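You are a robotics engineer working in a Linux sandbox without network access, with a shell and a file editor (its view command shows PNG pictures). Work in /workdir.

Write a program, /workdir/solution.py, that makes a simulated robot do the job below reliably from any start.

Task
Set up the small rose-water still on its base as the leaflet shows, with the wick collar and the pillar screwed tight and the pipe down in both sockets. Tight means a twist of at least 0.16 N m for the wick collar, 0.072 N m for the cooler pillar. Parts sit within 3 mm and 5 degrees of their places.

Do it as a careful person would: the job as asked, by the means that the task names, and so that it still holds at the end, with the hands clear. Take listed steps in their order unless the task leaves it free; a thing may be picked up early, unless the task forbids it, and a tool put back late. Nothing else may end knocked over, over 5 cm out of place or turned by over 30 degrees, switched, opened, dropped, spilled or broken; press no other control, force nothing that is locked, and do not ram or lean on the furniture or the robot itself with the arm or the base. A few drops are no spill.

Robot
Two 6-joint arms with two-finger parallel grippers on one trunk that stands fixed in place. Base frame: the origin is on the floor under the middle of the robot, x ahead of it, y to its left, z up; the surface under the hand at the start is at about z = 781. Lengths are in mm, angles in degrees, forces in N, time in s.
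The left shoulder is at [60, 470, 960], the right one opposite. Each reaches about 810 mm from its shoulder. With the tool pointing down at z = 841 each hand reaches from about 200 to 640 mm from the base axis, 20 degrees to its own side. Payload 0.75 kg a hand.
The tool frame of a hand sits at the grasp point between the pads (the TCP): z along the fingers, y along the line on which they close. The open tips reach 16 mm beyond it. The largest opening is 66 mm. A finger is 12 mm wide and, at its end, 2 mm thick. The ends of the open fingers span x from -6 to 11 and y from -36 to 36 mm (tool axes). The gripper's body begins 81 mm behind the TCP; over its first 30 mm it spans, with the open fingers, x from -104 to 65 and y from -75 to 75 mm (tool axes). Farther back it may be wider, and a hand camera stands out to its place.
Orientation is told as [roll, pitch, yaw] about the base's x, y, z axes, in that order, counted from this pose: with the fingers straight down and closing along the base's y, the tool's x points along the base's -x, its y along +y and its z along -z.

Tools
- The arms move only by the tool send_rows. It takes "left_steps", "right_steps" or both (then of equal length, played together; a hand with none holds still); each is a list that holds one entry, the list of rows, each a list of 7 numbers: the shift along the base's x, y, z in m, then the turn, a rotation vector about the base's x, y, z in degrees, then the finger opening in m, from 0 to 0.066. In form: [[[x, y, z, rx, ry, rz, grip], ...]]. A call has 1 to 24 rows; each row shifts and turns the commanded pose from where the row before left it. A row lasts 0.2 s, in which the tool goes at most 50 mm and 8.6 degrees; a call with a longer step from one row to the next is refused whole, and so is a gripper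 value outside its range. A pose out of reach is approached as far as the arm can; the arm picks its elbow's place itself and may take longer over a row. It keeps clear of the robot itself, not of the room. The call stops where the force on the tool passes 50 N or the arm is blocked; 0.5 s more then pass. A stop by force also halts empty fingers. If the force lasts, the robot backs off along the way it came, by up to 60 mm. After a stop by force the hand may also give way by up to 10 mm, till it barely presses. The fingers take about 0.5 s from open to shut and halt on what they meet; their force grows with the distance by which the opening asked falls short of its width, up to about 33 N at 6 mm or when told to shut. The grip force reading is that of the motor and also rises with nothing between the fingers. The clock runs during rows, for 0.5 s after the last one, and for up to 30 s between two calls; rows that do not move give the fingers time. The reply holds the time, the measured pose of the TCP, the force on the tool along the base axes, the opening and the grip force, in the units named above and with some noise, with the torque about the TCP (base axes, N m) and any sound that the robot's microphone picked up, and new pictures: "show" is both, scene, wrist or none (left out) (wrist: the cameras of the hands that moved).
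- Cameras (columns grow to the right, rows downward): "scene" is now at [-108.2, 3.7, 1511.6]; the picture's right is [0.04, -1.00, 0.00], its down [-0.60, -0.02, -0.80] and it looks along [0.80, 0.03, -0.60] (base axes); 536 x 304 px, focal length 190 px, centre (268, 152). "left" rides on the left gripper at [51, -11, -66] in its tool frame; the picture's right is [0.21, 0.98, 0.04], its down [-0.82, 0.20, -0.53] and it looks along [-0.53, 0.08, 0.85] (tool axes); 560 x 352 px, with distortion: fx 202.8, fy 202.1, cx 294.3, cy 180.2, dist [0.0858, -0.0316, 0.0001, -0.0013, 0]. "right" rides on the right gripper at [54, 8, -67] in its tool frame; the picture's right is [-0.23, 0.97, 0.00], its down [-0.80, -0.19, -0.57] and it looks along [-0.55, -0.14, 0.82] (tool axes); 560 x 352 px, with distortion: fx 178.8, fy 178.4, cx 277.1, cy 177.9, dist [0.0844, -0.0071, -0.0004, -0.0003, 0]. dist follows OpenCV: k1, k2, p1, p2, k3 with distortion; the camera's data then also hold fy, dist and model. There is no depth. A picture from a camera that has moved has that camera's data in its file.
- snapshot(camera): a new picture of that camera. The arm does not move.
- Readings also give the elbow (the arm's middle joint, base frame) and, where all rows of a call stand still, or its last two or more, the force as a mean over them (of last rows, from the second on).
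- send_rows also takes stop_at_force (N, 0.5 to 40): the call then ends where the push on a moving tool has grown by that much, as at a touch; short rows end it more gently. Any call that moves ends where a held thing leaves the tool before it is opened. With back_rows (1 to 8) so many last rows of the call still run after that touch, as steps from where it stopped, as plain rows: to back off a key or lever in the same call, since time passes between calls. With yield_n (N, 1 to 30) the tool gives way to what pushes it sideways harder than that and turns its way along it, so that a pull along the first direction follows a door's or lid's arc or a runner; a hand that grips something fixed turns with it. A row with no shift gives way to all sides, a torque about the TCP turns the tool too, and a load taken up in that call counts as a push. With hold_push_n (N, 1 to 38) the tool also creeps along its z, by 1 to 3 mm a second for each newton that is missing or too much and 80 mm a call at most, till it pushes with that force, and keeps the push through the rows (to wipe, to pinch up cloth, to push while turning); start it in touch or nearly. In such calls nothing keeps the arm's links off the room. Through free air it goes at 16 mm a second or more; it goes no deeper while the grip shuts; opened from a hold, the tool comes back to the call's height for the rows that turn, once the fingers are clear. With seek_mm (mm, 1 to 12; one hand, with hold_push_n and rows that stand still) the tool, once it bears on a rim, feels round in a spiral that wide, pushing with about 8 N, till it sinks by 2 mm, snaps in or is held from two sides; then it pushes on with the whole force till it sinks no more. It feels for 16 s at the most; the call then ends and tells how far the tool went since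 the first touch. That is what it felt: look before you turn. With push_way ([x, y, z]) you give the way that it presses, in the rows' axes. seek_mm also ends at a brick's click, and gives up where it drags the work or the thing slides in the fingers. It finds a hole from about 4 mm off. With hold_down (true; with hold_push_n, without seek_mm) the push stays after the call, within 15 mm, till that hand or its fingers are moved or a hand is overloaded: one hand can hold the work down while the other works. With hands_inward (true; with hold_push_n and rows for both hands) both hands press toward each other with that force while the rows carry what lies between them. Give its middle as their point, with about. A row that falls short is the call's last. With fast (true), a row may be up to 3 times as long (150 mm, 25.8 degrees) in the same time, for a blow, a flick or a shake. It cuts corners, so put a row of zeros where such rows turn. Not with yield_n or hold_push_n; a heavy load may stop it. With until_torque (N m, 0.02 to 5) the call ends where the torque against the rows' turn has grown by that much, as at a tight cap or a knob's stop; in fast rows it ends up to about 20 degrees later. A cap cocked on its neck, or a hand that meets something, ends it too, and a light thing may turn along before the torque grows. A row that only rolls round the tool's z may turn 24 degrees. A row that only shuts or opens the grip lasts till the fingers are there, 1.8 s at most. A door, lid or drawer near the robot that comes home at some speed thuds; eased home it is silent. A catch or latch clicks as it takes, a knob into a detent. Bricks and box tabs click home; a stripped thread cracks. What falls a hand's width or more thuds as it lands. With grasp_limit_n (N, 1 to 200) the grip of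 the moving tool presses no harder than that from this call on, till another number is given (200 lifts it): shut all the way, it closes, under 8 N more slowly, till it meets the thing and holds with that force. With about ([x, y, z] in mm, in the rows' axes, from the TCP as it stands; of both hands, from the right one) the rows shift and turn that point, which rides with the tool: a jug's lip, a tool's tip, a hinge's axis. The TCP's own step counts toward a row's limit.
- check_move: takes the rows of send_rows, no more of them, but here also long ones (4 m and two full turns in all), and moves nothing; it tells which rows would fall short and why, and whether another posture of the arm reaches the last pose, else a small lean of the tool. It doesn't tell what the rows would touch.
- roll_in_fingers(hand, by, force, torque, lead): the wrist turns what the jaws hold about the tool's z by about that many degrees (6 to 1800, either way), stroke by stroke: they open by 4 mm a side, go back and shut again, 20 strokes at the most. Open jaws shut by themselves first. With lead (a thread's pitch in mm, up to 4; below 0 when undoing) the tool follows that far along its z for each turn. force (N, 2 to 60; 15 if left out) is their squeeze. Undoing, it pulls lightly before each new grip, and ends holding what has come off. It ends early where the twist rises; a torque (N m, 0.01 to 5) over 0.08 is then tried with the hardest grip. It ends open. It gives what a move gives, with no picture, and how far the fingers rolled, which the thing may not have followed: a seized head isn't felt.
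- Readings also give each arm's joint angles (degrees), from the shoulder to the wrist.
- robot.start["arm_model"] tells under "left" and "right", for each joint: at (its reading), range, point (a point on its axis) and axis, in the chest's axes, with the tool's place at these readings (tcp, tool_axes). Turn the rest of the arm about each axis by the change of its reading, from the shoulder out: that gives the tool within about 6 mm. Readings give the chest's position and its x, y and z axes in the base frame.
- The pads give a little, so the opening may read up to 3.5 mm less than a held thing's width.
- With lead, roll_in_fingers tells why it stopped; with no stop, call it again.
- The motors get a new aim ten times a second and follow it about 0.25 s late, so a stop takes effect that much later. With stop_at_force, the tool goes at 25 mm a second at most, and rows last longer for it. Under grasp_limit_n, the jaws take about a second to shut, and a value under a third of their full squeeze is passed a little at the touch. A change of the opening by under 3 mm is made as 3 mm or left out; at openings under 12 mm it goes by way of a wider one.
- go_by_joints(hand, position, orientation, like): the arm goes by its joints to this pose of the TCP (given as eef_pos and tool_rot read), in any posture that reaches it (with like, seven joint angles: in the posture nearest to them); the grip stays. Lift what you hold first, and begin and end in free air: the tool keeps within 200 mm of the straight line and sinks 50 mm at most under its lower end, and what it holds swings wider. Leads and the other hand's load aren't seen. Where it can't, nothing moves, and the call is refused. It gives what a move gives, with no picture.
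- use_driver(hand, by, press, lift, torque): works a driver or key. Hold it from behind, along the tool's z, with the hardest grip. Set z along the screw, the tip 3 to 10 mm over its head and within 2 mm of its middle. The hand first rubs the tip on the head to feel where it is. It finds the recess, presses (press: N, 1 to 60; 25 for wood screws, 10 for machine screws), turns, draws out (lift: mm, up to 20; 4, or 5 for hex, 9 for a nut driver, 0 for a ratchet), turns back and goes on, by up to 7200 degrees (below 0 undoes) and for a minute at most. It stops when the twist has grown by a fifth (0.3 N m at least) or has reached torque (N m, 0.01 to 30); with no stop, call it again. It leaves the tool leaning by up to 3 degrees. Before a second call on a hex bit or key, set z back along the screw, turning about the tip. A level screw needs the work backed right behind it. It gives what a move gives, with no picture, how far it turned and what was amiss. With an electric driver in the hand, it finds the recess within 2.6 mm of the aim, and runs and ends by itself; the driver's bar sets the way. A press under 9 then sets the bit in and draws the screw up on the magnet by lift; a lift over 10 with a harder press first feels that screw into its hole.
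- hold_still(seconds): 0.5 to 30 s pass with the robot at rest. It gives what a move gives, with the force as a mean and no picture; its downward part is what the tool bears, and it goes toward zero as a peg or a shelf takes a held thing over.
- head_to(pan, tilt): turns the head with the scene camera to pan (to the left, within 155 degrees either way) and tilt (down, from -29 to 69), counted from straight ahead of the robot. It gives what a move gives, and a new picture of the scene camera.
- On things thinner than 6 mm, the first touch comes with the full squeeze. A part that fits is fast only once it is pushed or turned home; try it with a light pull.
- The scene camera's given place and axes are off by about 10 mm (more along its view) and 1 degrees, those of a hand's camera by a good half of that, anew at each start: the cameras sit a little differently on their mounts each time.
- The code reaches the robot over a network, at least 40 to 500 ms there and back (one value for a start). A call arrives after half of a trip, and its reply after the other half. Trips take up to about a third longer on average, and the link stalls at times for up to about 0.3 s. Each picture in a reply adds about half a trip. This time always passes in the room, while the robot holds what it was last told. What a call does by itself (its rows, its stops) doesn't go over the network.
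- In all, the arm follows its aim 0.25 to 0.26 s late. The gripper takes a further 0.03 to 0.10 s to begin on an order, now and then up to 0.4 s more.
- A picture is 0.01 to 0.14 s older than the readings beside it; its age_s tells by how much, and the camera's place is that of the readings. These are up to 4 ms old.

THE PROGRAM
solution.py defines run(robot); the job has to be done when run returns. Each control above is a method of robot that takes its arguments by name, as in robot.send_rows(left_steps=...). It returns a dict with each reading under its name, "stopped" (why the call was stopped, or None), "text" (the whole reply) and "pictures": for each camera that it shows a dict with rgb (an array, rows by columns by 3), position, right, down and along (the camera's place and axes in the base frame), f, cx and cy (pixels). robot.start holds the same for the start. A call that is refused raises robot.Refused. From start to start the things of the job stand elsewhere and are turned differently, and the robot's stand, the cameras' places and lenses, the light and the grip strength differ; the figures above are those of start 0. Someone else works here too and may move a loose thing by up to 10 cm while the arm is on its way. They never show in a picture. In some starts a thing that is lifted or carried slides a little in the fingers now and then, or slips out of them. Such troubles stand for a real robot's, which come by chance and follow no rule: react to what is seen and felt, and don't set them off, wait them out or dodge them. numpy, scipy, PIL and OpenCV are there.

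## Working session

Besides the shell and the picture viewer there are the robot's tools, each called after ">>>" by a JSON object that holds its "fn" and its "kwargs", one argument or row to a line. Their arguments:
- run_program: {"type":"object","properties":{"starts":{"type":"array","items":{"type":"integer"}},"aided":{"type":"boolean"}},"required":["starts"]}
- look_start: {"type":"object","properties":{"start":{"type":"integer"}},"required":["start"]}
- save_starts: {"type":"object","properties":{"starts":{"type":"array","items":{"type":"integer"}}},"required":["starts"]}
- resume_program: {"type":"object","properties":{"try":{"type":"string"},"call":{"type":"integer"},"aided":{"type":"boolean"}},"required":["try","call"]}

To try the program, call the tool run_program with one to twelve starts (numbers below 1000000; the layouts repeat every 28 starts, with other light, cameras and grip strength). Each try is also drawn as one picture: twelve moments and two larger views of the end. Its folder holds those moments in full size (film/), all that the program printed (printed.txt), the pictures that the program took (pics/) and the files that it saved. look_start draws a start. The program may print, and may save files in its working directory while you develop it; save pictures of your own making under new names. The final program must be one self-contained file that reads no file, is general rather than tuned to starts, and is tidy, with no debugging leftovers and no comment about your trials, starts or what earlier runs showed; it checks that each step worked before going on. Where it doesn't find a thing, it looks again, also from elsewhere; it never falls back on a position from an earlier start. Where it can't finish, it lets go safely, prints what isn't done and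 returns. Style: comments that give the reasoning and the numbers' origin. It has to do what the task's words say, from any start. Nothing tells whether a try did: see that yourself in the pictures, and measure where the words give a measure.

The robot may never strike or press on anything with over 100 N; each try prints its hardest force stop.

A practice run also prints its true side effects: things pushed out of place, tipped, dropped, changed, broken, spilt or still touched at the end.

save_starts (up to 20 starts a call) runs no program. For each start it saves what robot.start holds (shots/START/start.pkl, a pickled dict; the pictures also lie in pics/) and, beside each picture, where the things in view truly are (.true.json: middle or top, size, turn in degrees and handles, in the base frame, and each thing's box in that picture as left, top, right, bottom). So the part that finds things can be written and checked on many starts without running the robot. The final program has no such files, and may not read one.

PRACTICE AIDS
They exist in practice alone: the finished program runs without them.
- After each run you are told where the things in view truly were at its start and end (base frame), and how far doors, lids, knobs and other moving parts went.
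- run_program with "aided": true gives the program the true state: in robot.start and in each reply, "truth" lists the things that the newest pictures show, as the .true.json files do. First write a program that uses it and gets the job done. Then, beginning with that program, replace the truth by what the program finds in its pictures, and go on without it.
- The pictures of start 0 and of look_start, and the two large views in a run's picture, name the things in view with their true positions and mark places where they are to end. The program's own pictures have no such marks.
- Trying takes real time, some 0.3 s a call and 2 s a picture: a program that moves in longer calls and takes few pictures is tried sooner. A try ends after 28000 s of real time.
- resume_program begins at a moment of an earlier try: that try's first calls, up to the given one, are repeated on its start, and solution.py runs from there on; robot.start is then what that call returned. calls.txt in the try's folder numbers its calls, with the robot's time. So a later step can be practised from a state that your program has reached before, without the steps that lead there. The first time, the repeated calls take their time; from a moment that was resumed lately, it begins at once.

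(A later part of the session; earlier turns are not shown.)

```bash
cd /workdir; cat src/j_job.py; cat dev/rec.py
```

```text
# ======================================================================================
# The job
# ======================================================================================

# Postures high over the table from which a hand's camera sees its half of it. They turn every joint, so
# that the calibration can tell the joints' errors apart, and they keep the two arms clear of each other.
SURVEY = np.array([[39, 24, 55, 18, 108, 85], [4, -26, 121, 36, 70, 49], [-12, -21, 129, 52, 67, 20],
                   [68, -24, 126, -38, 69, 116], [63, 10, 96, -50, 73, 91], [64, -8, 97, -17, 83, 36],
                   [58, -2, 101, -27, 63, 30], [35, 40, 30, -3, 111, -19], [-3, 27, 58, -1, 111, -94],
                   [-18, 0, 100, 20, 68, -104], [-10, -25, 110, 10, 85, -20]], float)
TRIES = 6       # for each step


class Job(Handler):
    def __init__(self, robot):
        super().__init__(Rig(robot), Scene())
        self.turned, self.tight = {}, set()      # degrees by screwed part, and those that are tight
        self.base_drawn = self.burner_tried = False

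    def explore(self):
        """Look over the table with both hands, calibrate the arms from those pictures, and find the things."""
        views = []
        for attempt in range(3):
            for q in SURVEY + attempt * np.array([-3, -2, -2, 0, 0, 15]):
                self.rig.play({arm: arm.aims(arm.sweep(q)) for arm in self.arms}, rest=1, show="wrist")
                views += self.rig.views()
            self.rig.call("head_to", pan=0, tilt=48)
            errors, landmarks, sightings = calibrate(views + self.rig.views())
            keep(self, views, errors, landmarks, sightings)  # dbg
            for arm in self.arms:
                arm.errors = errors[arm.hand]
                arm.anchor(PARKED)
            try:
                self.scene.explore(views, landmarks)
                return
            except Failure as failure:
                print(f"Looking again: {failure}.")
        raise Failure("the kit is not to be seen")

    def take_stock(self):
        """Look over the table anew with the empty hands, and find whatever is not where it was thought to be."""
        scene, views = self.scene, []
        for arm in (arm for arm in self.arms if not arm.load):
            arm.opening = FULL_OPENING
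            postures = SURVEY + RANDOM.uniform(-1, 1, SURVEY.shape) * [8, 3, 3, 8, 5, 25]
            for q in postures[Room(scene, arm).clearance(postures, tool_balls(FULL_OPENING), 40) > 35]:
                with suppress(Failure):
                    self.travel(arm, q)
                    views.append(self.rig.snapshot(arm.hand))
            self.park(arm)
        scene.review(views, self.arms)

    def recover(self, set_down):
        """After a mishap: draw the hands back, and put their loads down if asked."""
        for arm in self.arms:
            if arm.load and not arm.still_holds and arm.load.carrier is arm:
                arm.load.ride_on(None)
                self.scene.lost.add(arm.load)
            if arm.load and arm.load.carrier is not arm:
                arm.load = None
        for arm in sorted(self.arms, key=lambda arm: bool(arm.load)):
            balls = np.vstack([tool_balls(arm.gap)] + ([load_balls(arm.load, arm.tool)] if arm.load else []))
            with suppress(Failure):
                if Room(self.scene, arm).clearance(arm.q, balls) < 20:
                    if arm.load:
                        arm.glide(moved(arm.tool, (-40 if arm is self.burner_holder else 40) * UP), 5, focus=None)
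                    else:
                        self.release(arm, 0 if arm.other.load else 0.5)
            if arm.load:
                self.check_load(arm, self.rig.snapshot(arm.hand))
            self.park(arm)
        if set_down:
            self.free_hands()

    def free_hands(self, keep=None):
        # The burner comes last: it may need the other hand.
        for thing in reversed(self.scene.things.values()):
            if thing.carrier in self.arms and thing is not keep:
                self.set_down(thing)

    def draw_nearer(self, name):
        """Slide the bare base by the stretch of its brass rim that is nearest to its middle."""
        base = self.scene.things[name]
        start, goal, holds, plans = base.frame, nearer_place(self.scene), Holds(base), []
        for arm in self.arms:
            room = Room(self.scene, arm, base, PARKED)
            costs = holds.costs_at(room, start, 0) + holds.costs_at(room, goal, 0) + norm(holds.tools[:, :2, 3]) / 2
            plans.append((costs.min(), arm, costs.argmin()))
        cost, arm, index = min(plans, key=lambda plan: plan[0])
        dbg("  base", difference(goal, start).round(), far_reach(base, start).round(), far_reach(base, goal).round(), round(cost, 1), arm.hand)
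        if np.isfinite(cost) and far_reach(base, goal) < far_reach(base, start) - 8:
            self.reach(arm, base, holds.tools[index], holds.widths[index], 0.5)
            self.base_drawn = True
            arm.grip(0, grasp_limit_n=200.0)
            for _ in range(3):       # the soft arm falls short at first
                arm.glide(goal @ holds.tools[index], 3)
            base.frame = arm.tool @ inverse(holds.tools[index])
            base.frame = pose([*base.frame[:2, 3], start[2, 3]], about(2, heading(base.frame[:3, 0])))
            arm.glide(arm.tool, focus=None)
            self.release(arm)
            self.take_stock()
            dbg("  base", difference(base.frame, start).round(), far_reach(base, base.frame).round())
        self.base_drawn = True

    @property
    def burner_holder(self):
        """The hand that has the burner by the side of its tank, if any."""
        return next((arm for arm in self.arms if arm.load is self.scene.things["burner"] and arm.hold[2, 2] > -0.1), None)

    def hold_up_burner(self, holder):
        """The burner spins freely in its well, and two hands have no room there. So it is held up for the screwing."""
        burner = self.scene.things["burner"]
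        axial = pose((33 * burner.scale + 18) * UP, about(2, heading(holder.hold[:3, 2])) @ TOOL_DOWN)
        hands = [(holder.other, tool, 30) for tool in swung(axial, np.array([90.0, 180, -90]))]
        self.park(holder.other)
        self.carry(holder, meeting_place(self.scene, burner, [(holder, holder.hold, holder.gap), *hands], 30)[0])

    def seat_collar(self):
        scene, collar, burner = self.scene, self.scene.things["collar"], self.scene.things["burner"]
        holder = self.burner_holder
        if not holder:
            self.free_hands()
        costs = {arm: 0 if arm.load is collar else direct_cost(scene, arm, collar, hold_like(arm, 29, 0, 100))
                 for arm in self.arms}
        if holder and costs[holder.other] > RELAY:
            self.seat("burner")
        # The hand that screws is also the one that lifts the burner out and puts it back.
        arm = holder.other if holder else min(self.arms, key=lambda arm: min(costs[arm], RELAY) + direct_cost(
            scene, arm, burner, hold_like(arm, 29, 0, 400)))
        if costs[arm] > RELAY:
            self.set_down(collar)
        self.park(self.burner_holder or self.fetch(burner, hold_like(arm.other, 50, 105)))
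        self.fetch(collar, hold_like(arm, 29, 0))
        self.hold_up_burner(arm.other)
        tools = self.scene.seat("collar") @ swung(moved(arm.hold, 5 * UP), BEARINGS)
        prices, spans = best_stroke(tool_costs(Room(self.scene, arm), tools, arm.gap, rise=0))
        if not np.isfinite(prices).any():
            raise Failure("the collar cannot be brought over the burner")
        self.insert(arm, BEARINGS[prices.argmin()])
        # The first stroke is made before letting go, so that the thread holds the collar.
        collar.ride_on(burner)
        self.twist(arm, collar, spans[prices.argmin()])
        self.turned["collar"] = spans[prices.argmin()]
        self.release(arm, rise=0)
        return arm

    def seat(self, name):
        thing = self.scene.things[name]
        if thing in self.scene.lost:
            raise Failure(f"the {name} is nowhere to be seen")
        if not thing.carrier and norm(self.scene.misfit(name)) < 15:       # after a mishap it may be home all the same
            with suppress(Failure):
                self.verify(min(self.arms, key=lambda arm: (bool(arm.load), norm(thing.middle - shoulder(arm.hand)))), thing)
        if not self.scene.seated(name):
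            self.turned[name] = 0
            self.tight.discard(name)
            if name == "collar":
                arm = self.seat_collar()
            else:
                self.free_hands(keep=thing)
                arm = self.place(thing)
                self.release(arm)
            self.verify(arm, thing)
        self.burner_tried = True

    def tighten(self, name):
        """Screw a part down stroke by stroke, till the twist that is asked for has shown three times. The pads slip
        soon beyond it, and so they spare the thread."""
        thing, seat = self.scene.things[name], SEATS[name]
        arms, rise = self.arms, 0.5
        if name == "collar":
            holder = self.burner_holder
            if not holder or holder.q[0] < 15:
                holder = holder or self.fetch(thing.carrier, hold_like(None, 50, 105))
                self.hold_up_burner(holder)
            arms, rise = [holder.other], 0
        arm, hold, width, span = plan_strokes(self.scene, arms, thing, rise)
        if rise:
            self.park(arm.other)
        self.reach(arm, thing, hold, width, rise)
        # Pads that slip for long walk off a part sideways, so the torque is read every 20 degrees. The reading holds
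        # the joints' friction. A stroke with open fingers, and the early strokes, tell how much that is at each stop.
        stops = int(np.ceil(span / 20))
        step = span / stops
        idle = [[self.twist(arm, thing, step)] for _ in range(stops)]
        due = 360 * seat.thread / seat.pitch
        last = max(1.5 * due, self.turned[name] + due / 2)
        stop, firm, resists, squeeze = stops, [], False, 22.0
        while sum(firm[-5:]) < 3 and self.turned[name] < last:
            if stop == stops or resists:
                self.swing_back(arm, thing, hold, width, -stop * step, -(stop % stops) * step)
                self.shut(arm, thing, width, squeeze)
                stop %= stops
            torque = self.twist(arm, thing, step)
            excess = torque - np.median(idle[stop])
            self.turned[name] += step
            if self.turned[name] < due:
                thing.frame = thing.frame @ pose(-step * seat.pitch / 360 * UP)
            dbg("   stroke", round(self.turned[name]), round(torque, 3), round(excess, 3), squeeze, stop)
            truth(self, arm, thing)  # dbg
            if self.turned[name] < 0.65 * due and (len(idle[stop]) < 2 or excess < seat.torque):
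                idle[stop].append(torque)
            else:
                # The reading scatters by 0.03 N m. Twice that is asked on top while the fingers have force to spare.
                firm.append(excess > seat.torque + 0.06 * (squeeze < 45))
                resists = excess > 0.06 or self.turned[name] > 1.25 * due
                squeeze += 4 * (resists and not firm[-1])
            stop += 1
        self.release(arm, rise)
        if sum(firm[-5:]) >= 3:
            self.tight.add(name)
        if self.verify(arm, thing) > 2.5 or name not in self.tight:
            self.tight.discard(name)
            raise Failure(f"the {name} has not come down tight")

    def open_steps(self):
        """What is still to do, in the leaflet's order."""
        steps, base = [], self.scene.things.get("base")
        if base and far_reach(base, base.frame) > 20 and not (self.base_drawn or self.burner_tried):
            steps.append((self.draw_nearer, "base"))
        for name, seat in SEATS.items():
            if not base or not self.scene.seated(name):
                steps.append((self.seat, name))
            if seat.thread and name not in self.tight:
                steps.append((self.tighten, name))
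        if self.burner_tried:       # it is out of its well while the collar is screwed on
            steps.sort(key=lambda step: step[1] != "collar")
        return steps

    def work(self):
        self.explore()
        failures, troubled = Counter(), False
        while steps := self.open_steps():
            step, name = steps[0]
            try:
                mark(self, "recover" if troubled else step.__name__, name)  # dbg
                if troubled:
                    self.recover(set_down=failures[name] > 2 or all(arm.load for arm in self.arms))
                    self.take_stock()
                else:
                    step(name)
                troubled = False
            except Failure as failure:
                failures[name] += 1
                dbg("FAIL", name, failure, self.rig.robot.n)
                if failures[name] >= TRIES:
                    raise
                print(f"Starting over with the {name}: {failure}.")
                troubled = True


def run(robot):
    robot = Rec(robot)  # dbg
    job = Job(robot)
    try:
        job.work()
        for arm in job.arms:
            job.park(arm)
        print("The still is set up.")
    except Failure as failure:
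        with suppress(Failure):
            if job.scene.front is not None:
                job.recover(set_down=True)
        print(f"Stopped: {failure}. Not done: "
              + (", ".join(f"{step.__name__} the {name}" for step, name in job.open_steps()) or "park the arms") + ".")
    report(job)  # dbg
# ---- dev only: recorder
import pickle, time, sys, os, glob
np.set_printoptions(linewidth=200, suppress=True, precision=2)
exec(open('/workdir/dev/tr.py').read())
class Rec:
    def __init__(s, robot):
        s.r = robot; s.start = robot.start; s.Refused = robot.Refused
        s.f = open('log.pkl', 'wb'); s.n = 0; s.put('start', {}, robot.start)
        s.truth = {}; s.see(robot.start)
    def see(s, r):
        for t in r.get('truth') or []: s.truth[t['name']] = t
        if r.get('heard'): dbg('SOUND', s.n, r['heard'])
    def put(s, name, a, r):
        pickle.dump((name, a, r), s.f); s.f.flush()
    def __getattr__(s, name):
        def f(**a):
            r = getattr(s.r, name)(**a); s.n += 1; s.put(name, a, r); s.see(r); return r
        return f
_dbg = open('dbg.txt', 'w')
def dbg(*a): print(*a, file=_dbg, flush=True)
def keep(job, views, errors, landmarks, sightings):
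    pickle.dump((errors, landmarks, sightings, [v.frame for v in views]), open('cal2.pkl', 'wb')); dbg('sightings', sightings.astype(int))
def truth(job, arm, thing=None):
    T = job.rig.robot.truth
    if not T: return
    thing = thing or arm.load
    dbg('     TRUE', job.rig.robot.n, true_off(thing.name, T))
def mark(job, what, name):
    pickle.dump(pack(job), open(f'st_{job.rig.robot.n:04d}.pkl', 'wb')); dbg('==', what, name, 'call', job.rig.robot.n, 't', job.rig.reply['time_s'])
def report(job):
    mark(job, 'end', ''); r = job.rig.robot
    if r.truth:
        r.snapshot(camera='scene')
        for n in SEATS: dbg('FINAL', true_off(n, r.truth))
def _explore(job, plain=Job.explore):
    r = job.rig.robot
    if r.start['time_s'] < 1: return plain(job)
    for f in sorted(glob.glob('/workdir/runs/*/st_*.pkl'))[::-1]:
        S = pickle.load(open(f, 'rb'))
        if abs(S['t'] - r.start['time_s']) < 20 and all(norm(np.array(S['p'][h]) - r.start[h + '_eef_pos']) < 8 for h in HANDS) and S['start'] == os.getcwd().split('start')[-1]: break
    else: raise Exception('no state')
    dbg('resumed', f); unpack(job, S); r.n = int(f[-8:-4]); r.truth = {**S['truth'], **r.truth} if r.truth or 'truth' in r.start else {}
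    for a in job.arms: job.rig.snapshot(a.hand)
Job.explore = _explore
```

```bash
cd /workdir; cat src/h_plan.py
```

```text
# ======================================================================================
# Planning holds
# ======================================================================================

BEARINGS = np.arange(0.0, 360.0, 10.0)
SLACK = 14.0        # how much wider than a part the fingers open round it
HANDOVER = 14.0     # what passing a part to the other hand costs, in the units of strain()
RELAY = 28.0        # and what it costs to stand it on the table for the other hand
BETWEEN = np.array([420.0, 0.0])      # a spot that both hands reach with ease


class Grip:
    """A round section of a part that the pads can take: its width, the height down to which the fingertips
    may go, and how far they pass its axis. The frame's z is the section's axis."""

    def __init__(self, width, low, beyond, frame=np.eye(4), aside=0.0, tilts=(0, 70), cost=0.0):
        self.width, self.low, self.beyond, self.frame, self.aside, self.cost = width, low, beyond, frame, aside, cost
        self.tilts = np.outer([1, -1], np.arange(tilts[0], tilts[1] + 1, 5.0)).ravel()

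    def tools(self, scale):
        """The tool's poses in the part's frame, for each tilt all the bearings."""
        bearing, tilt = (x.ravel() for x in np.meshgrid(BEARINGS, self.tilts))
        lean = np.radians(np.abs(tilt))
        height = scale * self.low + np.maximum(self.beyond * np.cos(lean) + 3.5 * np.sin(lean), 5)    # tips are 7 wide
        return (pose(scale * self.frame[:3, 3], self.frame[:3, :3] @ about(2, bearing))
                @ pose(np.multiply.outer(height, UP) + [0, scale * self.aside, 0], about(1, -tilt) @ TOOL_DOWN)
                @ pose(self.beyond * UP - np.where(tilt[:, None] == 0, PAD * UP, PAD)))


UPSIDE_DOWN = pose(rot=about(0, 180))
GRIPS = {
    "base": [Grip(3.5, BASE_TOP + 2.5, 5, pose([*BURNER_WELL, 0]), side * 52.5, (0, 55)) for side in (-1, 1)],   # its brass rim
    "burner": [Grip(50, 10.5, 9, tilts=(0, 90)), Grip(50, -15, 9, UPSIDE_DOWN, tilts=(55, 90)),
               Grip(28.6, 28, 8, cost=3)],       # its neck, or later the collar on it
    "collar": [Grip(28.6, 2.5, 8), Grip(28.6, -11, 8, UPSIDE_DOWN)],
    "ring": [Grip(4, low, 10, frame, side * 46.8, (0, 60), cost)
             for side in (-1, 1) for low, frame, cost in ((51, np.eye(4), 0), (57, np.eye(4), 3), (-15, UPSIDE_DOWN, 0))],
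    "pot": [Grip(56, 69.5, 10, tilts=(0, 80))],
    "basket": [Grip(11.2, 47, 8), Grip(41.4, -20, 8, UPSIDE_DOWN, tilts=(50, 90), cost=3)],
    "head": [Grip(21.4, 65.5, 10), Grip(45.4, -8.5, 6, UPSIDE_DOWN, cost=5)],
    "pillar": [Grip(16.6, 100, 12, tilts=(0, 90)), Grip(16.6, 60, 12, tilts=(50, 90)),
               Grip(16.6, 70, 4, tilts=(50, 120), cost=8)],
    "bottle": [Grip(40, 24, 11, tilts=(0, 90)), Grip(21, 61, 9, cost=4), Grip(40, -20, 11, UPSIDE_DOWN)],
    "funnel": [Grip(41.4, 28, 9, tilts=(0, 90)), Grip(11.8, -14, 8, UPSIDE_DOWN, tilts=(0, 80)),
               Grip(41.4, -39, 6, UPSIDE_DOWN, tilts=(20, 85), cost=5)],
    "drum": [Grip(21.4, 73, 9), Grip(56, 40, 12, tilts=(0, 90), cost=2)],
    "pipe": [Grip(17.4, along - 5, beyond, pose([0, 0, PIPE_HEIGHT], about(1, 90)), tilts=(40, 140), cost=cost)
             for along, beyond, cost in ((3, 10, 0), (-17, 10, 5), (17, 10, 4), (-10, 5, 12), (10, 5, 12))],
}


def strain(q):
    """How awkward a posture is: a stretched elbow, a straight or twisted wrist and joints near their ends count."""
    over = np.maximum(np.stack([52 - q[..., 2], 35 - q[..., 4], q[..., 4] - 105, q[..., 1] - 55,
                                (np.abs(q[..., 3]) - 25) / 4, (np.abs(q[..., 5]) - 60) / 8], -1), 0)
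    return np.where(within_limits(q), (over ** 2).sum(-1) / 60, np.inf)


def stand_off(tool, distance=55.0, rise=0.5):
    return moved(tool, distance * unit(rise * UP - tool[..., :3, 2]))


def swung(hold, angles, pitch=0.0):
    """The tool's poses in a part's frame as it screws about the part's axis."""
    return pose(np.multiply.outer(angles, UP) * pitch / 360, about(2, angles)) @ hold


def tool_costs(room, tools, widths, lift=0.0, rise=0.5):
    """The cost of each pose of a tool that has to open there, draw back, and go straight up by `lift`."""
    q = room.arm.joints_for(np.stack([tools, moved(tools, lift * UP), stand_off(tools, 25, rise), stand_off(tools, rise=rise)]))
    # The camera sees what is under a thing only from the lower side of a leaning hand.
    costs = strain(q[:2]).mean(0) + np.where(within_limits(q).all(0), 8 * np.maximum(tools[:, 2, 0], 0), np.inf)
    for width in np.unique(widths):
        some = np.nonzero(np.isfinite(costs) & (widths == width))[0]
        if len(some):
            balls = tool_balls(min(width + SLACK, FULL_OPENING))
            body, tips = (room.clearance(q[:, some], part, 15).min(0)
                          for part in (balls[balls[:, 2] < -10], balls[balls[:, 2] >= -10]))
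            costs[some] += np.where((body > 3) & (tips > 0.5), (15 - body) ** 2 / 12 + np.maximum(5 - tips, 0), np.inf)
    return costs


class Holds:
    """All ways to hold one thing, as flat arrays: the tool's pose in its frame, the width, a cost.
    If a hand has the thing already, that hold comes first."""

    def __init__(self, thing, holder=None):
        self.thing = thing
        kinds = [(grip.tools(thing.scale), grip.width * thing.scale, grip.cost) for grip in GRIPS[thing.name]]
        if holder:
            kinds.insert(0, (swung(holder.hold, BEARINGS), holder.gap, 0.0))
        skin, costs = cKDTree(thing.scale * thing.shape.skin), []
        for tools, width, cost in kinds:
            # The thing may touch the hand nowhere but at the pads.
            balls = tool_balls(width + 6)
            touch = skin.query(transform(tools, balls[:, :3]), distance_upper_bound=50)[0] < balls[:, 3]
            costs.append(np.where(touch.any(1), np.inf, cost + 2 * (1 - tools[:, 2, 2] ** 2)))
        if holder:
            costs[0][:] = 0
        self.tools, self.cost = np.vstack([kind[0] for kind in kinds]), np.concatenate(costs)
        self.widths = np.concatenate([np.full(len(tools), width) for tools, width, _ in kinds])

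    def costs_at(self, room, frame, lift, any_bearing=False):
        costs = tool_costs(room, frame @ self.tools, self.widths, lift)
        return np.repeat(costs.reshape(-1, len(BEARINGS)).min(1), len(BEARINGS)) if any_bearing else costs

    def hand_balls(self, index):
        """The hand at these holds, with its fingers both shut and open."""
        widths, kind = np.unique(self.widths[index], return_inverse=True)
        balls = np.array([np.vstack([tool_balls(width), tool_balls(width + SLACK)[len(HAND_BALLS):]]) for width in widths])
        return transform(self.tools[index], balls[kind, :, :3]), balls[0, :, 3]

    def chain(self, take, put):
        """The cheapest sequence of (arm, hold) from taking the thing to putting it, with up to two handovers.
        `take` and `put` give each arm's cost for each hold."""
        best, lowest = [], np.inf
        for count in (1, 2, 3):
            for arm in take:
                arms = [arm, arm.other, arm][:count]
                costs = np.tile(self.cost, (count, 1))
                costs[0] += take[arm]
                costs[-1] += put[arms[-1]] + (count - 1) * HANDOVER
                if costs.min(1).sum() >= lowest or any(arm.load not in (None, self.thing) for arm in arms):
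                    continue
                odds = np.exp((costs.min(1, keepdims=True) - costs) / 8)
                tries = np.array([RANDOM.choice(len(row), 150000, p=row / row.sum()) for row in odds])
                apart = angle_between(self.tools[tries[1:], :3, 2], self.tools[tries[:-1], :3, 2])
                totals = np.take_along_axis(costs, tries, 1).sum(0) + np.maximum(120 - apart, 0).sum(0) / 4
                for some in np.split(np.argsort(totals + RANDOM.uniform(0, 4, len(totals)))[:20000], 100):
                    if totals[some].mean() + 5 > lowest:
                        break
                    for first, second in zip(tries[:, some], tries[1:, some]):
                        gap = ball_gap(self.hand_balls(first), self.hand_balls(second))
                        totals[some] += np.where(gap > 4, np.maximum(12 - gap, 0), np.inf)
                    if totals[some].min() < lowest:
                        best, lowest = list(zip(arms, tries[:, some[totals[some].argmin()]])), totals[some].min()
        return best, lowest


def meeting_place(scene, thing, hands, lean):
    """A frame in the air for a thing, leaning by `lean` at the most, that suits all (arm, hold, width) of `hands`.
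    It is low and well over the table, in case of a slip."""
    count = 20000
    spots = RANDOM.uniform([scene.front, -160, scene.table + 60], [scene.front + 220, 160, scene.table + 350], (count, 3))
    tilts = np.degrees(np.arccos(RANDOM.uniform(np.cos(np.radians(lean)), 1, count)))
    rots = about(2, RANDOM.uniform(0, 360, count)) @ about(1, tilts) @ about(2, RANDOM.uniform(0, 360, count))
    frames = pose(spots, rots) @ pose(-thing.scale * thing.shape.middle)
    costs = (spots[:, 2] - scene.table) / 50 + tilts / 60 + np.maximum(scene.front + 70 - spots[:, 0], 0) / 20
    some = np.argsort(costs + sum(strain(arm.joints_for(frames @ tool)) for arm, tool, _ in hands))[:800]
    frames, costs = frames[some], costs[some]
    for arm, tool, width in hands:
        room = Room(scene, arm, thing, PARKED)
        costs += tool_costs(room, frames @ tool, width, rise=0)
        alive = np.isfinite(costs)
        if not alive.any():
            raise Failure(f"the hands can meet nowhere with the {thing.name}")
        balls = np.vstack([tool_balls(width), load_balls(thing, thing.frame @ tool)])
        costs[alive] += 40 - room.clearance(arm.joints_for(frames[alive] @ tool), balls, 40)
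    dbg("  meet", costs.min().round(1), spots[some][costs.argmin()].round(), tilts[some][costs.argmin()].round())
    return frames[costs.argmin()], costs.min()


def allowed_lean(thing):
    """Vessels with something in them stay about upright."""
    return 35 if thing.name in ("burner", "pot", "basket") and thing.frame[2, 2] > 0.75 else 180


def plan_passage(scene, arms, thing, put):
    """The list of (arm, hold, width) by which a thing gets into a hold for which put(holds, room) gives a low cost."""
    holder = next((arm for arm in arms if arm.load is thing), None)
    holds = Holds(thing, holder)
    rooms = {arm: Room(scene, arm, thing, PARKED) for arm in arms}
    if holder:
        take = {arm: np.full(len(holds.cost), np.inf) for arm in arms}
        take[holder][0] = 0
    else:
        take = {arm: holds.costs_at(rooms[arm], thing.frame, 40) for arm in arms}
    put = {arm: put(holds, rooms[arm]) for arm in arms}
    best, lowest = None, np.inf
    for attempt in range(10):
        chain, cost = holds.chain(take, put)
        hands = [(arm, holds.tools[index], holds.widths[index]) for arm, index in chain]
        with suppress(Failure):
            cost += sum(meeting_place(scene, thing, pair, allowed_lean(thing))[1] for pair in zip(hands, hands[1:]))
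            if cost < lowest:
                best, lowest = hands, cost
        if len(chain) < 2 or lowest < 45 + 20 * attempt:
            break
        # The next attempt is steered toward other tilts.
        for _, index in chain:
            holds.cost += 3 * (norm(holds.tools[:, 2, :3] - holds.tools[index, 2, :3]) < 0.25)
    if best is None:
        raise Failure(f"no hand can bring the {thing.name} to its place")
    dbg(thing.name, round(lowest, 1), [(a.hand, round(w), round(angle_between(t[:3, 2], -UP))) for a, t, w in best])
    return best


def best_stroke(costs):
    """For each row of holds the run of bearings that gives the longest clockwise stroke for its strain.
    Returns, by the hold that a stroke starts at, its price and its length."""
    rows, spans = costs.reshape(-1, len(BEARINGS)), np.arange(2, 25)
    worst = np.maximum.accumulate([np.roll(rows, k, 1).ravel() for k in range(spans[-1] + 1)])
    prices = worst[spans] + 150 / spans[:, None]
    return prices.min(0), BEARINGS[spans[prices.argmin(0)]]


def plan_strokes(scene, arms, thing, rise):
    """The arm, the hold at which its strokes begin, the width there, and the length of a stroke."""
    holds, plans = Holds(thing), []
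    for arm in arms:
        room = Room(scene, arm, thing, None if arm.other.load else PARKED)
        costs = np.maximum(*(tool_costs(room, thing.frame @ pose(-sunk * UP) @ holds.tools, holds.widths, rise=rise)
                             for sunk in (0, max(scene.misfit(thing.name)[1], 0))))
        # In the air the part can be turned to the hand, which then only has to roll.
        prices, spans = best_stroke(costs + holds.cost * (1 if rise else 20))
        index = prices.argmin()
        plans.append((prices[index], arm, holds.tools[index], holds.widths[index], spans[index]))
    price, *plan = min(plans, key=lambda plan: plan[0])
    dbg("  strokes", round(price, 1), plan[0].hand, angle_between(plan[1][:3, 2], -UP).round(), plan[1][2, 3].round(), plan[3])
    if not np.isfinite(price):
        raise Failure(f"no hand has room to turn the {thing.name}")
    return plan


def hold_like(arm, width, tilt, leeway=40):
    """Costs for plan_passage() that ask for this arm (or any), a section of about this width, and about this tilt."""
    return lambda holds, room: np.where((arm in (None, room.arm)) & (np.abs(holds.widths - width) < 12),
                                        (angle_between(holds.tools[:, :3, 2], -UP) - tilt) ** 2 / leeway, np.inf)


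def direct_cost(scene, arm, thing, put):
    """What it costs one arm to take a thing with a hold that also serves put()."""
    holds, room = Holds(thing), Room(scene, arm, thing, PARKED)
    return (holds.cost + holds.costs_at(room, thing.frame, 40) + put(holds, room)).min()


def hold_for(frame, lift):
    """Costs for plan_passage() that ask for a hold with which the thing can be let down into this frame."""
    return lambda holds, room: holds.costs_at(room, frame, lift, holds.thing.shape.round)


def resting_places(scene, thing):
    """Frames in which a thing can rest clear of the others, and their costs. Upright and between the arms is best."""
    count, size = 6000, thing.scale * thing.shape.radius
    stances = np.array([np.eye(3)] * 4 * (thing.name not in HOLE_DEPTHS) + lying_turns(thing.shape))
    rots = about(2, RANDOM.uniform(0, 360, count)) @ stances[RANDOM.integers(len(stances), size=count)]
    spots = RANDOM.normal(BETWEEN, [60, 120], (count, 2))
    low, high = (scene.ground(spots, side * size) for side in (-1, 1))
    middles = high - (thing.scale * (thing.shape.edge[::5] - thing.shape.middle) @ rots[:, 2].T).min(0)[:, None] * UP
    skins = cKDTree(np.vstack([scene.clutter] + [other.at(other.shape.skin[::5]) for other in scene.others(thing)]))
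    free = (low[:, 2] == high[:, 2]) & (skins.query(middles)[0] > size + 15) & (spots[:, 0] > scene.front + 20)
    costs = 40 * (rots[:, 2, 2] < 0.99) + norm(spots - BETWEEN) / 5
    return (pose(middles, rots) @ pose(-thing.scale * thing.shape.middle))[free], costs[free]


def vantage(scene, arm, tool, mouth):
    """A pose near that of `tool` from which the camera sees the mouth of a seat past the fingers and their load."""
    shifts = RANDOM.uniform([-100, -100, 0], [100, 100, 70], (200, 3)) * np.linspace(0, 1, 200)[:, None] ** 0.5
    tools, load = moved(tool, shifts), arm.load
    rim = transform(mouth, about(2, BEARINGS[::3]) @ [25, 0, 0])
    # Fingers and load keep their places in the picture, so the last picture tells what they would hide.
    points = transform(arm.view.tool @ inverse(tools), rim).reshape(-1, 3)
    triangles = transform(arm.view.tool @ load.local, load.scale * load.shape.triangles)
    seen = (arm.view.sees(points) & ~hidden(arm.view.eye, points, triangles)).reshape(len(tools), -1).mean(1)
    q = arm.joints_for(tools)
    costs = strain(q) + norm(shifts) / 10 - 40 * seen
    alive = np.isfinite(costs)
    if alive.any():
        balls = np.vstack([tool_balls(arm.gap), load_balls(load, arm.tool)])
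        costs[alive] -= 4 * Room(scene, arm).clearance(q[alive], balls)
    dbg("   vantage", shifts[costs.argmin()].round(), seen[0].round(1), seen[costs.argmin()].round(1))
    return tools[costs.argmin()]


def lookout(scene, arm, thing, eyes):
    """A posture from which the camera has a near and clear view of a thing, from another side than these eyes."""
    q = RANDOM.uniform([0, -25, 35, -70, 25, -120], [85, 55, 135, 70, 110, 120], (20000, 6))
    cameras = true_tool(arm.hand, arm.errors, q) @ inverse(arm.view.tool) @ arm.view.frame
    points = thing.at(RANDOM.choice(thing.shape.skin, 16))
    seen = arm.view.sees(transform(arm.view.frame @ inverse(cameras), points))
    ways = cameras[:, :3, 3] - thing.middle
    apart = np.min([angle_between(ways, eye - thing.middle) for eye in eyes], 0)
    # Heights show best from the side; the rim of a seat hides least from above.
    costs = (norm(ways) / 8 + np.maximum(60 - apart, 0) / 3 + np.abs(angle_between(ways, UP) - 60) / 4 - 40 * seen.mean(1))
    some = np.argsort(costs)[:600]
    some = some[Room(scene, arm).clearance(q[some], tool_balls(arm.opening), 40) > 35][:20]
    if not len(some):
        raise Failure(f"there is no place to see the {thing.name} from")
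    triangles = np.vstack([other.at(other.shape.triangles) for other in scene.others(thing) if other.carrier]
                          + [np.zeros((0, 3, 3))])
    return q[min(some, key=lambda k: costs[k] + 40 * hidden(cameras[k, :3, 3], points, triangles).mean())]


def far_reach(base, frames):
    """By how much the stud and the burner's well lie too far from the shoulders on their sides, with the base in these
    frames. At 700 mm a hand can turn the pillar by 80 degrees a stroke, at 760 mm hardly at all."""
    stud, well = (transform(frames, base.scale * np.array([[*spot, 0]]))[..., 0, :2] for spot in (STUD, BURNER_WELL))
    near_stud, near_well = (shoulder(hand)[:2] for hand in HANDS[::1 if base.frame[1, 0] > 0 else -1])
    return np.maximum(norm(stud - near_stud) - 700, norm(well - near_well) - 670)


def nearer_place(scene):
    """A frame for the base that is easier to reach. It stays well within the 50 mm and 30 degrees that are allowed."""
    base, count = scene.things["base"], 1500
    shifts = about(2, RANDOM.uniform(0, 360, count))[..., 0] * np.linspace(0, 1, count)[:, None] ** 0.5 * 32
    yaws = RANDOM.uniform(-14, 14, count) * (np.arange(count) > 0)
    frames = moved(base.frame, shifts) @ pose(rot=about(2, yaws))
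    rim = np.clip(about(2, np.arange(0, 360, 3)) @ [200, 0, 0], [*-BASE_HALF, 10], [*BASE_HALF, 10])
    rims = transform(frames, base.scale * rim)
    skins = cKDTree(np.vstack([scene.clutter] + [other.at(other.shape.skin[::5]) for other in scene.others(base)]))
    gaps = np.min([skins.query(rims, distance_upper_bound=40)[0] - 25] + [board.distance(rims) for board in scene.boards], 0)
    costs = np.maximum(far_reach(base, frames), 0) + norm(shifts) / 8 + np.abs(yaws) / 3
    return frames[np.where(gaps.min(1) >= min(gaps[0].min(), 6), costs, np.inf).argmin()]
```

```bash
cd /workdir; cat src/b_rig.py src/f_scene.py
```

```text
# ======================================================================================
# Driving the arms
# ======================================================================================

FULL_OPENING = 66.0
PAD = np.array([2.5, 0.0, 16.0])      # the middle of the fingertips, in the tool frame


class Failure(Exception):
    """A step did not work out."""


class Arm:
    def __init__(self, rig, hand):
        self.rig, self.hand = rig, hand
        self.errors = np.zeros(len(ERROR_SPREAD))
        self.load, self.load_width = None, 0.0    # the thing in the fingers, and their gap on it
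        self.view = None               # the last picture of the hand's camera
        self.adrift = True             # whether `aim` is only a guess, as it is at first and after a stop
        self.update()
        self.aim = self.q              # the joint angles that the motors are told
        self.wanted = self.q           # where the joints are meant to be
        self.drag = np.full(6, 0.5)    # for the three big joints: 0 after a move down in angle, 1 after one up
        self.trim = np.zeros((2, 6))   # what the last moves have shown beyond lag(), for either way
        self.opening = FULL_OPENING

    def reading(self, name):
        return self.rig.reply[f"{self.hand}_{name}"]

    def update(self):
        self.q = read_joints(self.hand, self.rig.reply)
        self.tool = true_tool(self.hand, self.errors, self.q)

    @property
    def frame(self):
        return self.tool

    @property
    def hold(self):
        """The tool's pose in the frame of its load."""
        return inverse(self.load.frame) @ self.tool

    def goes_with(self, other):
        return self is other

    @property
    def gap(self):
        return self.reading("finger_gap")

    @property
    def still_holds(self):
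        return self.gap > 0.4 * self.load_width

    @property
    def other(self):
        return next(arm for arm in self.rig.arms.values() if arm is not self)

    def joints_for(self, tool):
        return joints_for(self.hand, self.errors, tool)

    def lag(self, q):
        """Degrees by which the big joints stop beyond their aim, as measured. The shoulder's friction grows
        with the arm's lever: it is 3 degrees (30 mm) when a stretched arm rises."""
        lever = norm((forward(self.hand, q)[1] - shoulder(self.hand))[:2])
        falling, rising = self.trim + [[0.09, 0.0056 * lever, 0.55, 0, 0, 0], [-0.09, 0.0025 * (lever - 350), 0.15, 0, 0, 0]]
        return falling + self.drag * (rising - falling)

    def anchor(self, q):
        """Rows are relative; this absolute move tells where the commanded pose is."""
        goal = forward(self.hand, q)[2]
        angles = Rotation.from_matrix(goal[:3, :3] @ TOOL_DOWN).as_euler("xyz", degrees=True)
        self.rig.call("go_by_joints", hand=self.hand, position=goal[:3, 3].tolist(), orientation=angles.tolist(),
                      like=np.insert(q, 2, 0).tolist())
        self.aim, self.wanted, self.adrift = q, self.q, False
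        self.trim *= 0

    def aims(self, path):
        """Motor aims that lead the joints along a path."""
        # A tiny move is not worth turning the shoulder's friction round.
        rate = [12, 5 * (np.abs(path[:, 1] - self.wanted[1]).max() > 0.25 or self.drag[1] < 1), 5, 0, 0, 0]
        aims = []
        for q in path:
            self.drag = np.clip(self.drag + (q - self.wanted) * rate, 0, 1)
            self.wanted = q
            aims.append(q - self.lag(q))
        return aims

    def follow(self, path, focus, **options):
        """Whatever the point `focus` of the tool ends off its path goes into the trim for the next move."""
        self.rig.play({self: self.aims(path)}, **options)
        if focus is not None:
            shift = ((forward(self.hand, self.q)[2] - forward(self.hand, self.wanted)[2]) @ pose(focus))[:3, 3]
            jac = jacobian(self.hand, self.wanted, pose(focus))[:3]
            miss = np.linalg.solve(jac.T @ jac + 0.5 * np.eye(6), jac.T @ shift)
            self.trim = np.clip(self.trim + np.minimum([2 - 2 * self.drag, 2 * self.drag], 1) * miss, -1.5, 1.5)
            self.wanted = self.wanted + miss

    def trace(self, tools, focus=None, **options):
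        """Lead the tool through these poses, as nearly as the joints' ranges allow."""
        path = np.unwrap(np.vstack([self.wanted, self.joints_for(tools)]), period=360, axis=0)[1:].clip(*JOINT_RANGE)
        if norm(difference(true_tool(self.hand, self.errors, path), tools)).max() > 20:
            raise Failure(f"a move would leave the {self.hand} arm's reach")
        self.follow(path, focus, **options)

    def glide(self, goal, step=10, focus=PAD / 2):
        """Go straight to a pose, `step` mm to a row."""
        start = true_tool(self.hand, self.errors, self.wanted)
        way = difference(goal, start)
        share = np.linspace(0, 1, int(max(norm(way[:3]) / step, norm(way[3:]) / 4)) + 2)[1:, None]
        self.trace(pose(start[:3, 3] + share * way[:3], turn(share * way[3:]) @ start[:3, :3]), focus)

    def sweep(self, stations, speed=1.0):
        """Joint angles, one set to a row, straight from station to station, with a soft start and stop."""
        stations = np.vstack([self.wanted, stations])
        fine = np.vstack([np.linspace(a, b, 30) for a, b in zip(stations, stations[1:])])
        steps = difference(*(forward(self.hand, part)[2] for part in (fine[1:], fine[:-1])))
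        rows = np.cumsum(np.r_[0, np.maximum(norm(steps[:, :3]) / 40, norm(steps[:, 3:]) / 7.5) / speed + 1e-6])
        count = int(rows[-1]) + 3
        pace = np.minimum(np.minimum(np.arange(count), np.arange(count)[::-1]) + 1, 3)
        return np.array([np.interp(np.cumsum(pace) / pace.sum() * rows[-1], rows, joint) for joint in fine.T]).T

    def grip(self, opening, **options):
        self.opening = float(np.clip(opening, 0, FULL_OPENING))
        self.rig.play({self: [self.aim]}, rest=1, **options)


class Rig:
    def __init__(self, robot):
        self.robot, self.reply = robot, robot.start
        self.arms = {hand: Arm(self, hand) for hand in HANDS}

    def call(self, control, **arguments):
        try:
            self.reply = {**self.reply, "pictures": {}, "heard": "", **getattr(self.robot, control)(**arguments)}
        except self.robot.Refused as refusal:
            raise Failure(f"{control} was refused: {refusal}") from refusal
        for arm in self.arms.values():
            arm.update()
        return self.reply

    def views(self):
        views = [View(name, self.reply) for name in self.reply["pictures"]]
        for view in views:
            if view.name in HANDS:
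                view.tool, view.frame = view.placed(self.arms[view.name].errors)
                self.arms[view.name].view = view
        return views

    def snapshot(self, camera):
        self.call("snapshot", camera=camera)
        return self.views()[0]

    def play(self, paths, rest=0, show=None, **options):
        """Send lists of joint aims as rows; a shorter list waits at its end."""
        length = max(len(path) for path in paths.values()) + rest
        rows = {}
        for arm, path in paths.items():
            frames = forward(arm.hand, np.vstack([arm.aim, *path] + [path[-1]] * (length - len(path))))[2]
            rows[arm], arm.aim = difference(frames[1:], frames[:-1]), path[-1]
        # A row may span 50 mm and 8.6 degrees; longer ones are cut up.
        cuts = 1 + np.max([np.maximum(norm(r[:, :3]) / 49, norm(r[:, 3:]) / 8.5) for r in rows.values()], 0).astype(int)
        for arm, steps in rows.items():
            steps = np.repeat(steps / cuts[:, None], cuts, 0)
            rows[arm] = np.c_[steps[:, :3] / 1000, steps[:, 3:], np.full(len(steps), arm.opening / 1000)].tolist()
        for first in range(0, cuts.sum(), 24):
            pictures = {"show": show} if show and first + 24 >= cuts.sum() else {}
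            self.call("send_rows", **{arm.hand + "_steps": [rows[arm][first:first + 24]] for arm in rows},
                      **pictures, **options)
            if trouble := self.trouble():
                for arm in paths:
                    arm.aim, arm.wanted, arm.adrift = arm.q, arm.q, True
                raise Failure(trouble)

    def trouble(self):
        for arm in self.arms.values():
            if arm.load and not arm.still_holds:
                return f"the {arm.load.name} has slipped out of the fingers"
        if "out of reach" in self.reply["text"]:
            return "a pose was out of reach"
        if "thud" in str(self.reply["heard"]):
            return "something was heard to fall"
        return self.reply["stopped"]
# ======================================================================================
# Finding the things on the table
# ======================================================================================

class Seat:
    """Where a part belongs in the frame of the part that bears it, how far it goes down into or over that,
    and which of its own points leads the way. A screwed part goes the last `thread` mm by turning."""

    def __init__(self, parent, place, depth, lead=(0, 0, 0), thread=0.0, pitch=0.0, torque=0.0):
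        self.parent, self.place, self.depth, self.lead = parent, np.array(place, float), depth, np.array(lead, float)
        self.thread, self.pitch, self.torque = thread, pitch, torque


SEATS = {       # in the leaflet's order
    "burner": Seat("base", (*BURNER_WELL, 13), 8.7),
    "collar": Seat("burner", (0, 0, 26.3), 8.7, thread=6.7, pitch=2.0, torque=0.16),
    "ring": Seat("base", (*BURNER_WELL, 20.6), 8.2),
    "pot": Seat("ring", (0, 0, 60.3), 7.6),
    "basket": Seat("pot", (0, 0, 38.5), 46.1),
    "head": Seat("pot", (0, 0, 75), 9.6),
    "pillar": Seat("base", (*STUD, 20.3), 12.6, thread=4.1, pitch=1.0, torque=0.072),
    "bottle": Seat("base", (*BOTTLE_WELL, 13), 8.7),
    "funnel": Seat("bottle", (0, 0, 58.9), 15.6),
    "drum": Seat("pillar", (0, -EYE[1], 102.5), 31.9, EYE),
    "pipe": Seat("base", (9.5, 0, 194.5), 17),
}
COVERS = {"burner": "ring", "collar": "ring", "ring": "pot", "basket": "head", "pillar": "drum"}
HOLE_DEPTHS = {"drum": 12.0, "pillar": 18.0, "pipe": 18.0, "funnel": 16.0}    # these stand in holes of their board
GRID_STEP = 6.0       # the edge evidence forgives about 3 mm at the distance of the survey pictures
TABLE_GRID = np.mgrid[230:830:GRID_STEP, -780:780:GRID_STEP].reshape(2, -1).T     # all that the hands can reach
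SURE = 0.33           # share of the outline: true fits have 0.4 to 0.9, false ones seldom over 0.25


def spots_near(centre, reach, height):
    return np.insert(TABLE_GRID[norm(TABLE_GRID - centre[:2]) < reach], 2, height, axis=1)


def lying_turns(shape):
    """The turns in which a shape can lie: those in which its centre of mass is lower than in the turns nearby."""
    tilt, roll = np.meshgrid(np.arange(0, 181, 3), [0] if shape.round else np.arange(0, 360, 10))
    rots = about(1, tilt.ravel()) @ about(2, roll.ravel())
    ups = rots[:, 2]
    areas = norm(np.cross(*np.swapaxes(np.diff(shape.triangles, axis=1), 0, 1)))
    corners = np.unique(shape.triangles.reshape(-1, 3), axis=0) - areas @ shape.triangles.mean(1) / areas.sum()
    heights = -(ups @ corners.T).min(1).round(3)
    nearby = cKDTree(ups).query_ball_point(ups, 0.12 if shape.round else 0.3, return_sorted=True)
    return [rots[k] for k, near in enumerate(nearby) if near[heights[near].argmin()] == k and ups[k, 2] < 0.99]


class Slab:
    """A board, or the plate of the base: the frame in the middle of its top, and half its length and width."""

    def __init__(self, frame, half):
        self.frame, self.half = frame, half

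    def beyond(self, points):
        local = (points - self.frame[:3, 3]) @ self.frame[:3, :3]
        return np.concatenate([np.abs(local[..., :2]) - self.half, local[..., 2:]], -1)

    def distance(self, points):
        beyond = self.beyond(points)
        return norm(np.maximum(beyond, 0)) + np.minimum(beyond.max(-1), 0)


def find_board(views, spots, top):
    """The rectangle round these spots, at this height, whose sides show best."""
    yaws, margins = np.arange(0, 360, 1.5), np.arange(12, 130, 2)
    outward, along = np.moveaxis(about(2, yaws)[..., :2], -1, 0)
    offsets = (outward @ spots.T).max(1)[:, None] + margins
    stretch = np.linspace((along @ spots.T).min(1), (along @ spots.T).max(1), 10).T
    points = offsets[..., None, None] * outward[:, None, None] + (stretch[..., None] * along[:, None])[:, None]
    pairs = np.stack([points, points + along[:, None, None]], -2) + top * UP
    shows = sum(edge_support(view, transform(inverse(view.frame), pairs).astype(np.float32))[0].sum(-1)
                for view in views)
    sides = shows.max(1).reshape(4, -1).sum(0).argmax() + len(yaws) // 4 * np.arange(4)
    # Of several clear edges the nearest is the board's own.
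    clear = np.minimum(shows[sides], 0.6 * shows[sides].max(1, keepdims=True))
    high, low = offsets[sides, clear.argmax(1)].reshape(2, 2) + 2
    return Slab(pose(rot=about(2, yaws[sides[0]])) @ pose([*(high - low) / 2, top]), (high + low) / 2)


class Scene:
    def __init__(self):
        self.things, self.lost, self.boards, self.clutter = {}, set(), [], np.zeros((0, 3))
        self.table, self.front, self.scale = None, None, 1.0

    def others(self, thing):
        """All other things whose places are known."""
        return [other for other in self.things.values()
                if other is not thing and not any(other.goes_with(lost) for lost in self.lost - {thing})]

    def slabs(self):
        base = self.things["base"]
        return self.boards + [Slab(moved(base.frame, self.scale * BASE_TOP * UP), self.scale * BASE_HALF)]

    def ground(self, spots, margin=0.0):
        """The points of the table or the slabs at these spots, with the slabs made larger by a margin."""
        points = np.c_[spots, np.full(len(spots), self.table)]
        for slab in self.slabs():
            points[slab.beyond(points)[:, :2].max(1) < margin, 2] = slab.frame[2, 3]
        return points

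    def seat(self, name):
        """The frame that a part is to have. Round parts on the base take their bearing from it."""
        seat, base = SEATS[name], self.things["base"]
        parent = self.things[seat.parent]
        place, rot = parent.frame[:3, 3], (base if parent.goes_with(base) else parent).frame[:3, :3]
        if name == "pipe" and self.seated("drum"):
            first, second = self.things["head"].at(72 * UP), self.things["drum"].at(78 * UP)      # in the sockets
            return pose([*(first + second)[:2] / 2, base.at(seat.place)[2]], about(2, heading(second - first)))
        return pose(place, rot) @ pose(self.scale * seat.place)

    def seated(self, name):
        return self.things[name].carrier is self.things[SEATS[name].parent]

    def misfit(self, name):
        """How far a part is beside its seat, above it, and turned from it."""
        thing, lead = self.things[name], self.scale * SEATS[name].lead
        frame = pose(-lead) @ inverse(self.seat(name)) @ thing.frame @ pose(lead)
        angle = angle_between(frame[:3, 2], UP) if thing.shape.round else norm(turn_vector(frame[:3, :3]))
        return norm(frame[:2, 3]), frame[2, 3], angle

    def covered(self, thing):
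        """A part inside or under others shows too little to be judged, and it cannot have left."""
        return thing.name in COVERS and self.seated(COVERS[thing.name])

    def gone(self, thing, views):
        """Whether these pictures show the thing's place well, and nothing like it there."""
        before = thing.local
        share, length = fit(thing, views, [1.5, 1.5, 1.5, 0, 0, 0, 0], self.others(thing))
        thing.local = before
        if length > 150 and share < 0.35: dbg("   gone?", thing.name, round(share, 2), round(length))  # dbg
        return length > 150 and share < 0.55 * SURE

    def overlaps(self, thing):
        """Whether the thing shares its room with another part, as it does when taken for one that looks alike."""
        skins = [other.at(other.shape.skin) for other in self.others(thing)
                 if other.name != "base" and not other.goes_with(thing) and norm(other.middle - thing.middle) < 150]
        return bool(skins) and np.mean(cKDTree(np.vstack(skins)).query(thing.at(thing.shape.skin[::7]))[0] < 4) > 0.12

    def search(self, thing, views, spots, turns=(np.eye(3),)):
        """Put a thing where it matches best, resting on one of these spots in one of these turns with any yaw.
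        Tells whether that match is a sure one."""
        middle, frames = thing.scale * thing.shape.middle, []
        for rot in turns:
            edge = (thing.scale * thing.shape.edge - middle) @ rot.T
            places = spots - edge[:, 2].min() * UP
            any_yaw = thing.shape.round and abs(rot[2, 2]) > 0.99
            for yaw in [0] if any_yaw else np.arange(0, 360, np.degrees(1.5 * GRID_STEP / norm(edge[:, :2]).max())):
                frames.append(likeliest(thing, pose(places, about(2, yaw) @ rot) @ pose(-middle), views,
                                        3 + 40 // len(views), len(spots) // (15 if any_yaw else 100)))
        frames = likeliest(thing, likeliest(thing, np.vstack(frames), views, 20, 600), views, 64, 600)
        found = []
        while len(frames) and len(found) < 6:
            thing.frame = frames[0]
            lean = 0 if thing.frame[2, 2] > 0.99 else 8
            shake(thing, views, [4, 4, 3, lean, lean, 300 / thing.shape.radius], tries=200)
            if not thing.shape.round:
                thing.frame = likeliest(thing, thing.frame @ pose(rot=about(2, np.arange(0, 360, 3))), views, 64, 1)[0]
            shake(thing, views, [2, 2, 2, lean, lean, 150 / thing.shape.radius], tries=200)
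            found.append(thing.frame)
            frames = frames[(norm((frames - frames[0])[:, :3] @ [*middle, 1]) > 20)
                            | (angle_between(frames[:, :3, 2], frames[0, :3, 2]) > 35)]
        for frame in likeliest(thing, np.array(found), views, 64, 6):
            thing.frame, lean = frame, 0 if frame[2, 2] > 0.99 else 4
            share = fit(thing, views, [2, 2, 2, lean, lean, 3, 0], self.others(thing))[0]
            dbg("   found?", thing.name, thing.middle.round(), angle_between(thing.frame[:3, 2], UP).round(), likeness(thing, thing.frame[None], views).round(2), round(share, 2), self.overlaps(thing))
            if share > SURE and share * likeness(thing, thing.frame[None], views) > 0.08 and not self.overlaps(thing):
                return True
        return False

    def find(self, thing, views):
        """Look all over the table for a thing, however it may stand or lie."""
        self.lost.add(thing)
        trials = [(spots_near(thing.middle, 260, self.table), [np.eye(3)])]
        if thing.name != "base":
            spots = np.unique(np.vstack([self.ground(TABLE_GRID, margin) for margin in (-15, 15)]), axis=0)
            trials = [(spots, [np.eye(3), *lying_turns(thing.shape)])]
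            if thing.name in HOLE_DEPTHS:
                trials.append((spots[spots[:, 2] > self.table] - HOLE_DEPTHS[thing.name] * UP, [np.eye(3)]))
        found = [thing.frame for spots, turns in trials if self.search(thing, views, spots, turns)]
        if found:
            thing.frame = likeliest(thing, np.array(found), views, 64, 1)[0]
            self.lost.remove(thing)

    def explore(self, views, landmarks):
        """Find the table's height, the size of the kit, the boards and the parts on them."""
        self.things = {name: Thing(name, np.eye(4)) for name in ("base", *SEATS)}
        self.lost, self.boards = set(self.things.values()), []
        # Most landmarks lie on the table or on the boards. The table is near 781, give or take 1 cm for the
        # robot's stand and as much for the calibration.
        levels = np.arange(758.0, 805)
        heights = landmarks[norm(landmarks[:, :2] - [450, 0]) < 550, 2] - levels[:, None]
        self.table = levels[sum(np.exp(-((heights - top) / 3) ** 2) for top in (0, BASE_TOP, BOARD_TOP)).sum(1).argmax()]
        base = self.things["base"]
        for base.scale in (1.0, 0.97, 1.03):
            if self.search(base, views, spots_near([530, 0], 260, self.table)):
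                break
        else:
            raise Failure("the base is nowhere to be seen")
        for _ in range(2):
            fit(base, views, [2, 2, 3, 0, 0, 2, 3])
        self.table, self.scale = base.frame[2, 3], base.scale
        self.lost.remove(base)
        for thing in self.lost:
            thing.scale = self.scale
        for group in (("pot", "ring", "head", "burner", "basket"), ("pillar", "bottle", "drum", "pipe", "collar")):
            places = []
            for thing in map(self.things.get, group):
                height = self.table + BOARD_TOP - HOLE_DEPTHS.get(thing.name, 0)
                area = (np.mean(places, 0), 260) if places else (base.middle, 700)
                if self.search(thing, views, spots_near(*area, height)):
                    self.lost.remove(thing)
                    places.append(thing.frame[:3, 3])
            if len(places) < 3:
                raise Failure(f"the board of the {group[0]} is nowhere to be seen")
            self.boards.append(find_board(views, np.array(places), self.table + self.scale * BOARD_TOP))
        pipe = self.things["pipe"]
        pipe.frame = likeliest(Thing("pipe ends", pipe.frame, self.scale), pipe.frame @ pose(rot=about(2, [0, 180])),
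                               views, 64, 1)[0]
        for thing in [thing for thing in self.things.values() if thing in self.lost]:
            self.find(thing, views)
        self.front = min(thing.middle[0] for thing in self.others(None))
        skins = cKDTree(np.vstack([thing.at(thing.shape.skin) for thing in self.others(None)]))
        landmarks = landmarks[(landmarks[:, 2] > self.table + 35) & (skins.query(landmarks)[0] > 30)]
        # A lone landmark in the air is a false match.
        self.clutter = landmarks[(norm(landmarks - landmarks[:, None]) < 45).sum(1) >= 3]

    def review(self, views, arms):
        """Check all things that no hand has against new pictures, and search for those that are gone."""
        things = [thing for thing in self.things.values() if thing.carrier not in arms]
        for thing in (thing for thing in things if thing.root not in self.lost):
            before, lean, yaw = thing.frame, 0 if thing.name == "base" else 2, 0 if thing.shape.round else 3
            spread = np.array([2, 2, 2, lean, lean, yaw])
            share, length = match(thing, views, spread, 5 * spread, self.others(thing), axes=before[:3, :3])
            dbg("   review", thing.name, round(share, 2), round(length), difference(thing.frame, before).round(1))
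            judged = length > 150 and not self.covered(thing)
            if judged and share < SURE:
                self.lost.add(thing)
            # The close look at a part in its seat counts for more than these far ones, unless it has clearly moved.
            if judged and share > SURE and (not thing.carrier or norm(difference(thing.frame, before)) > 8):
                thing.ride_on(None)
            else:
                thing.frame = before
        for thing in (thing for thing in things if thing in self.lost):
            thing.ride_on(None)
            self.find(thing, views)
        if self.things["base"] in self.lost:
            raise Failure("the base is nowhere to be seen")
```

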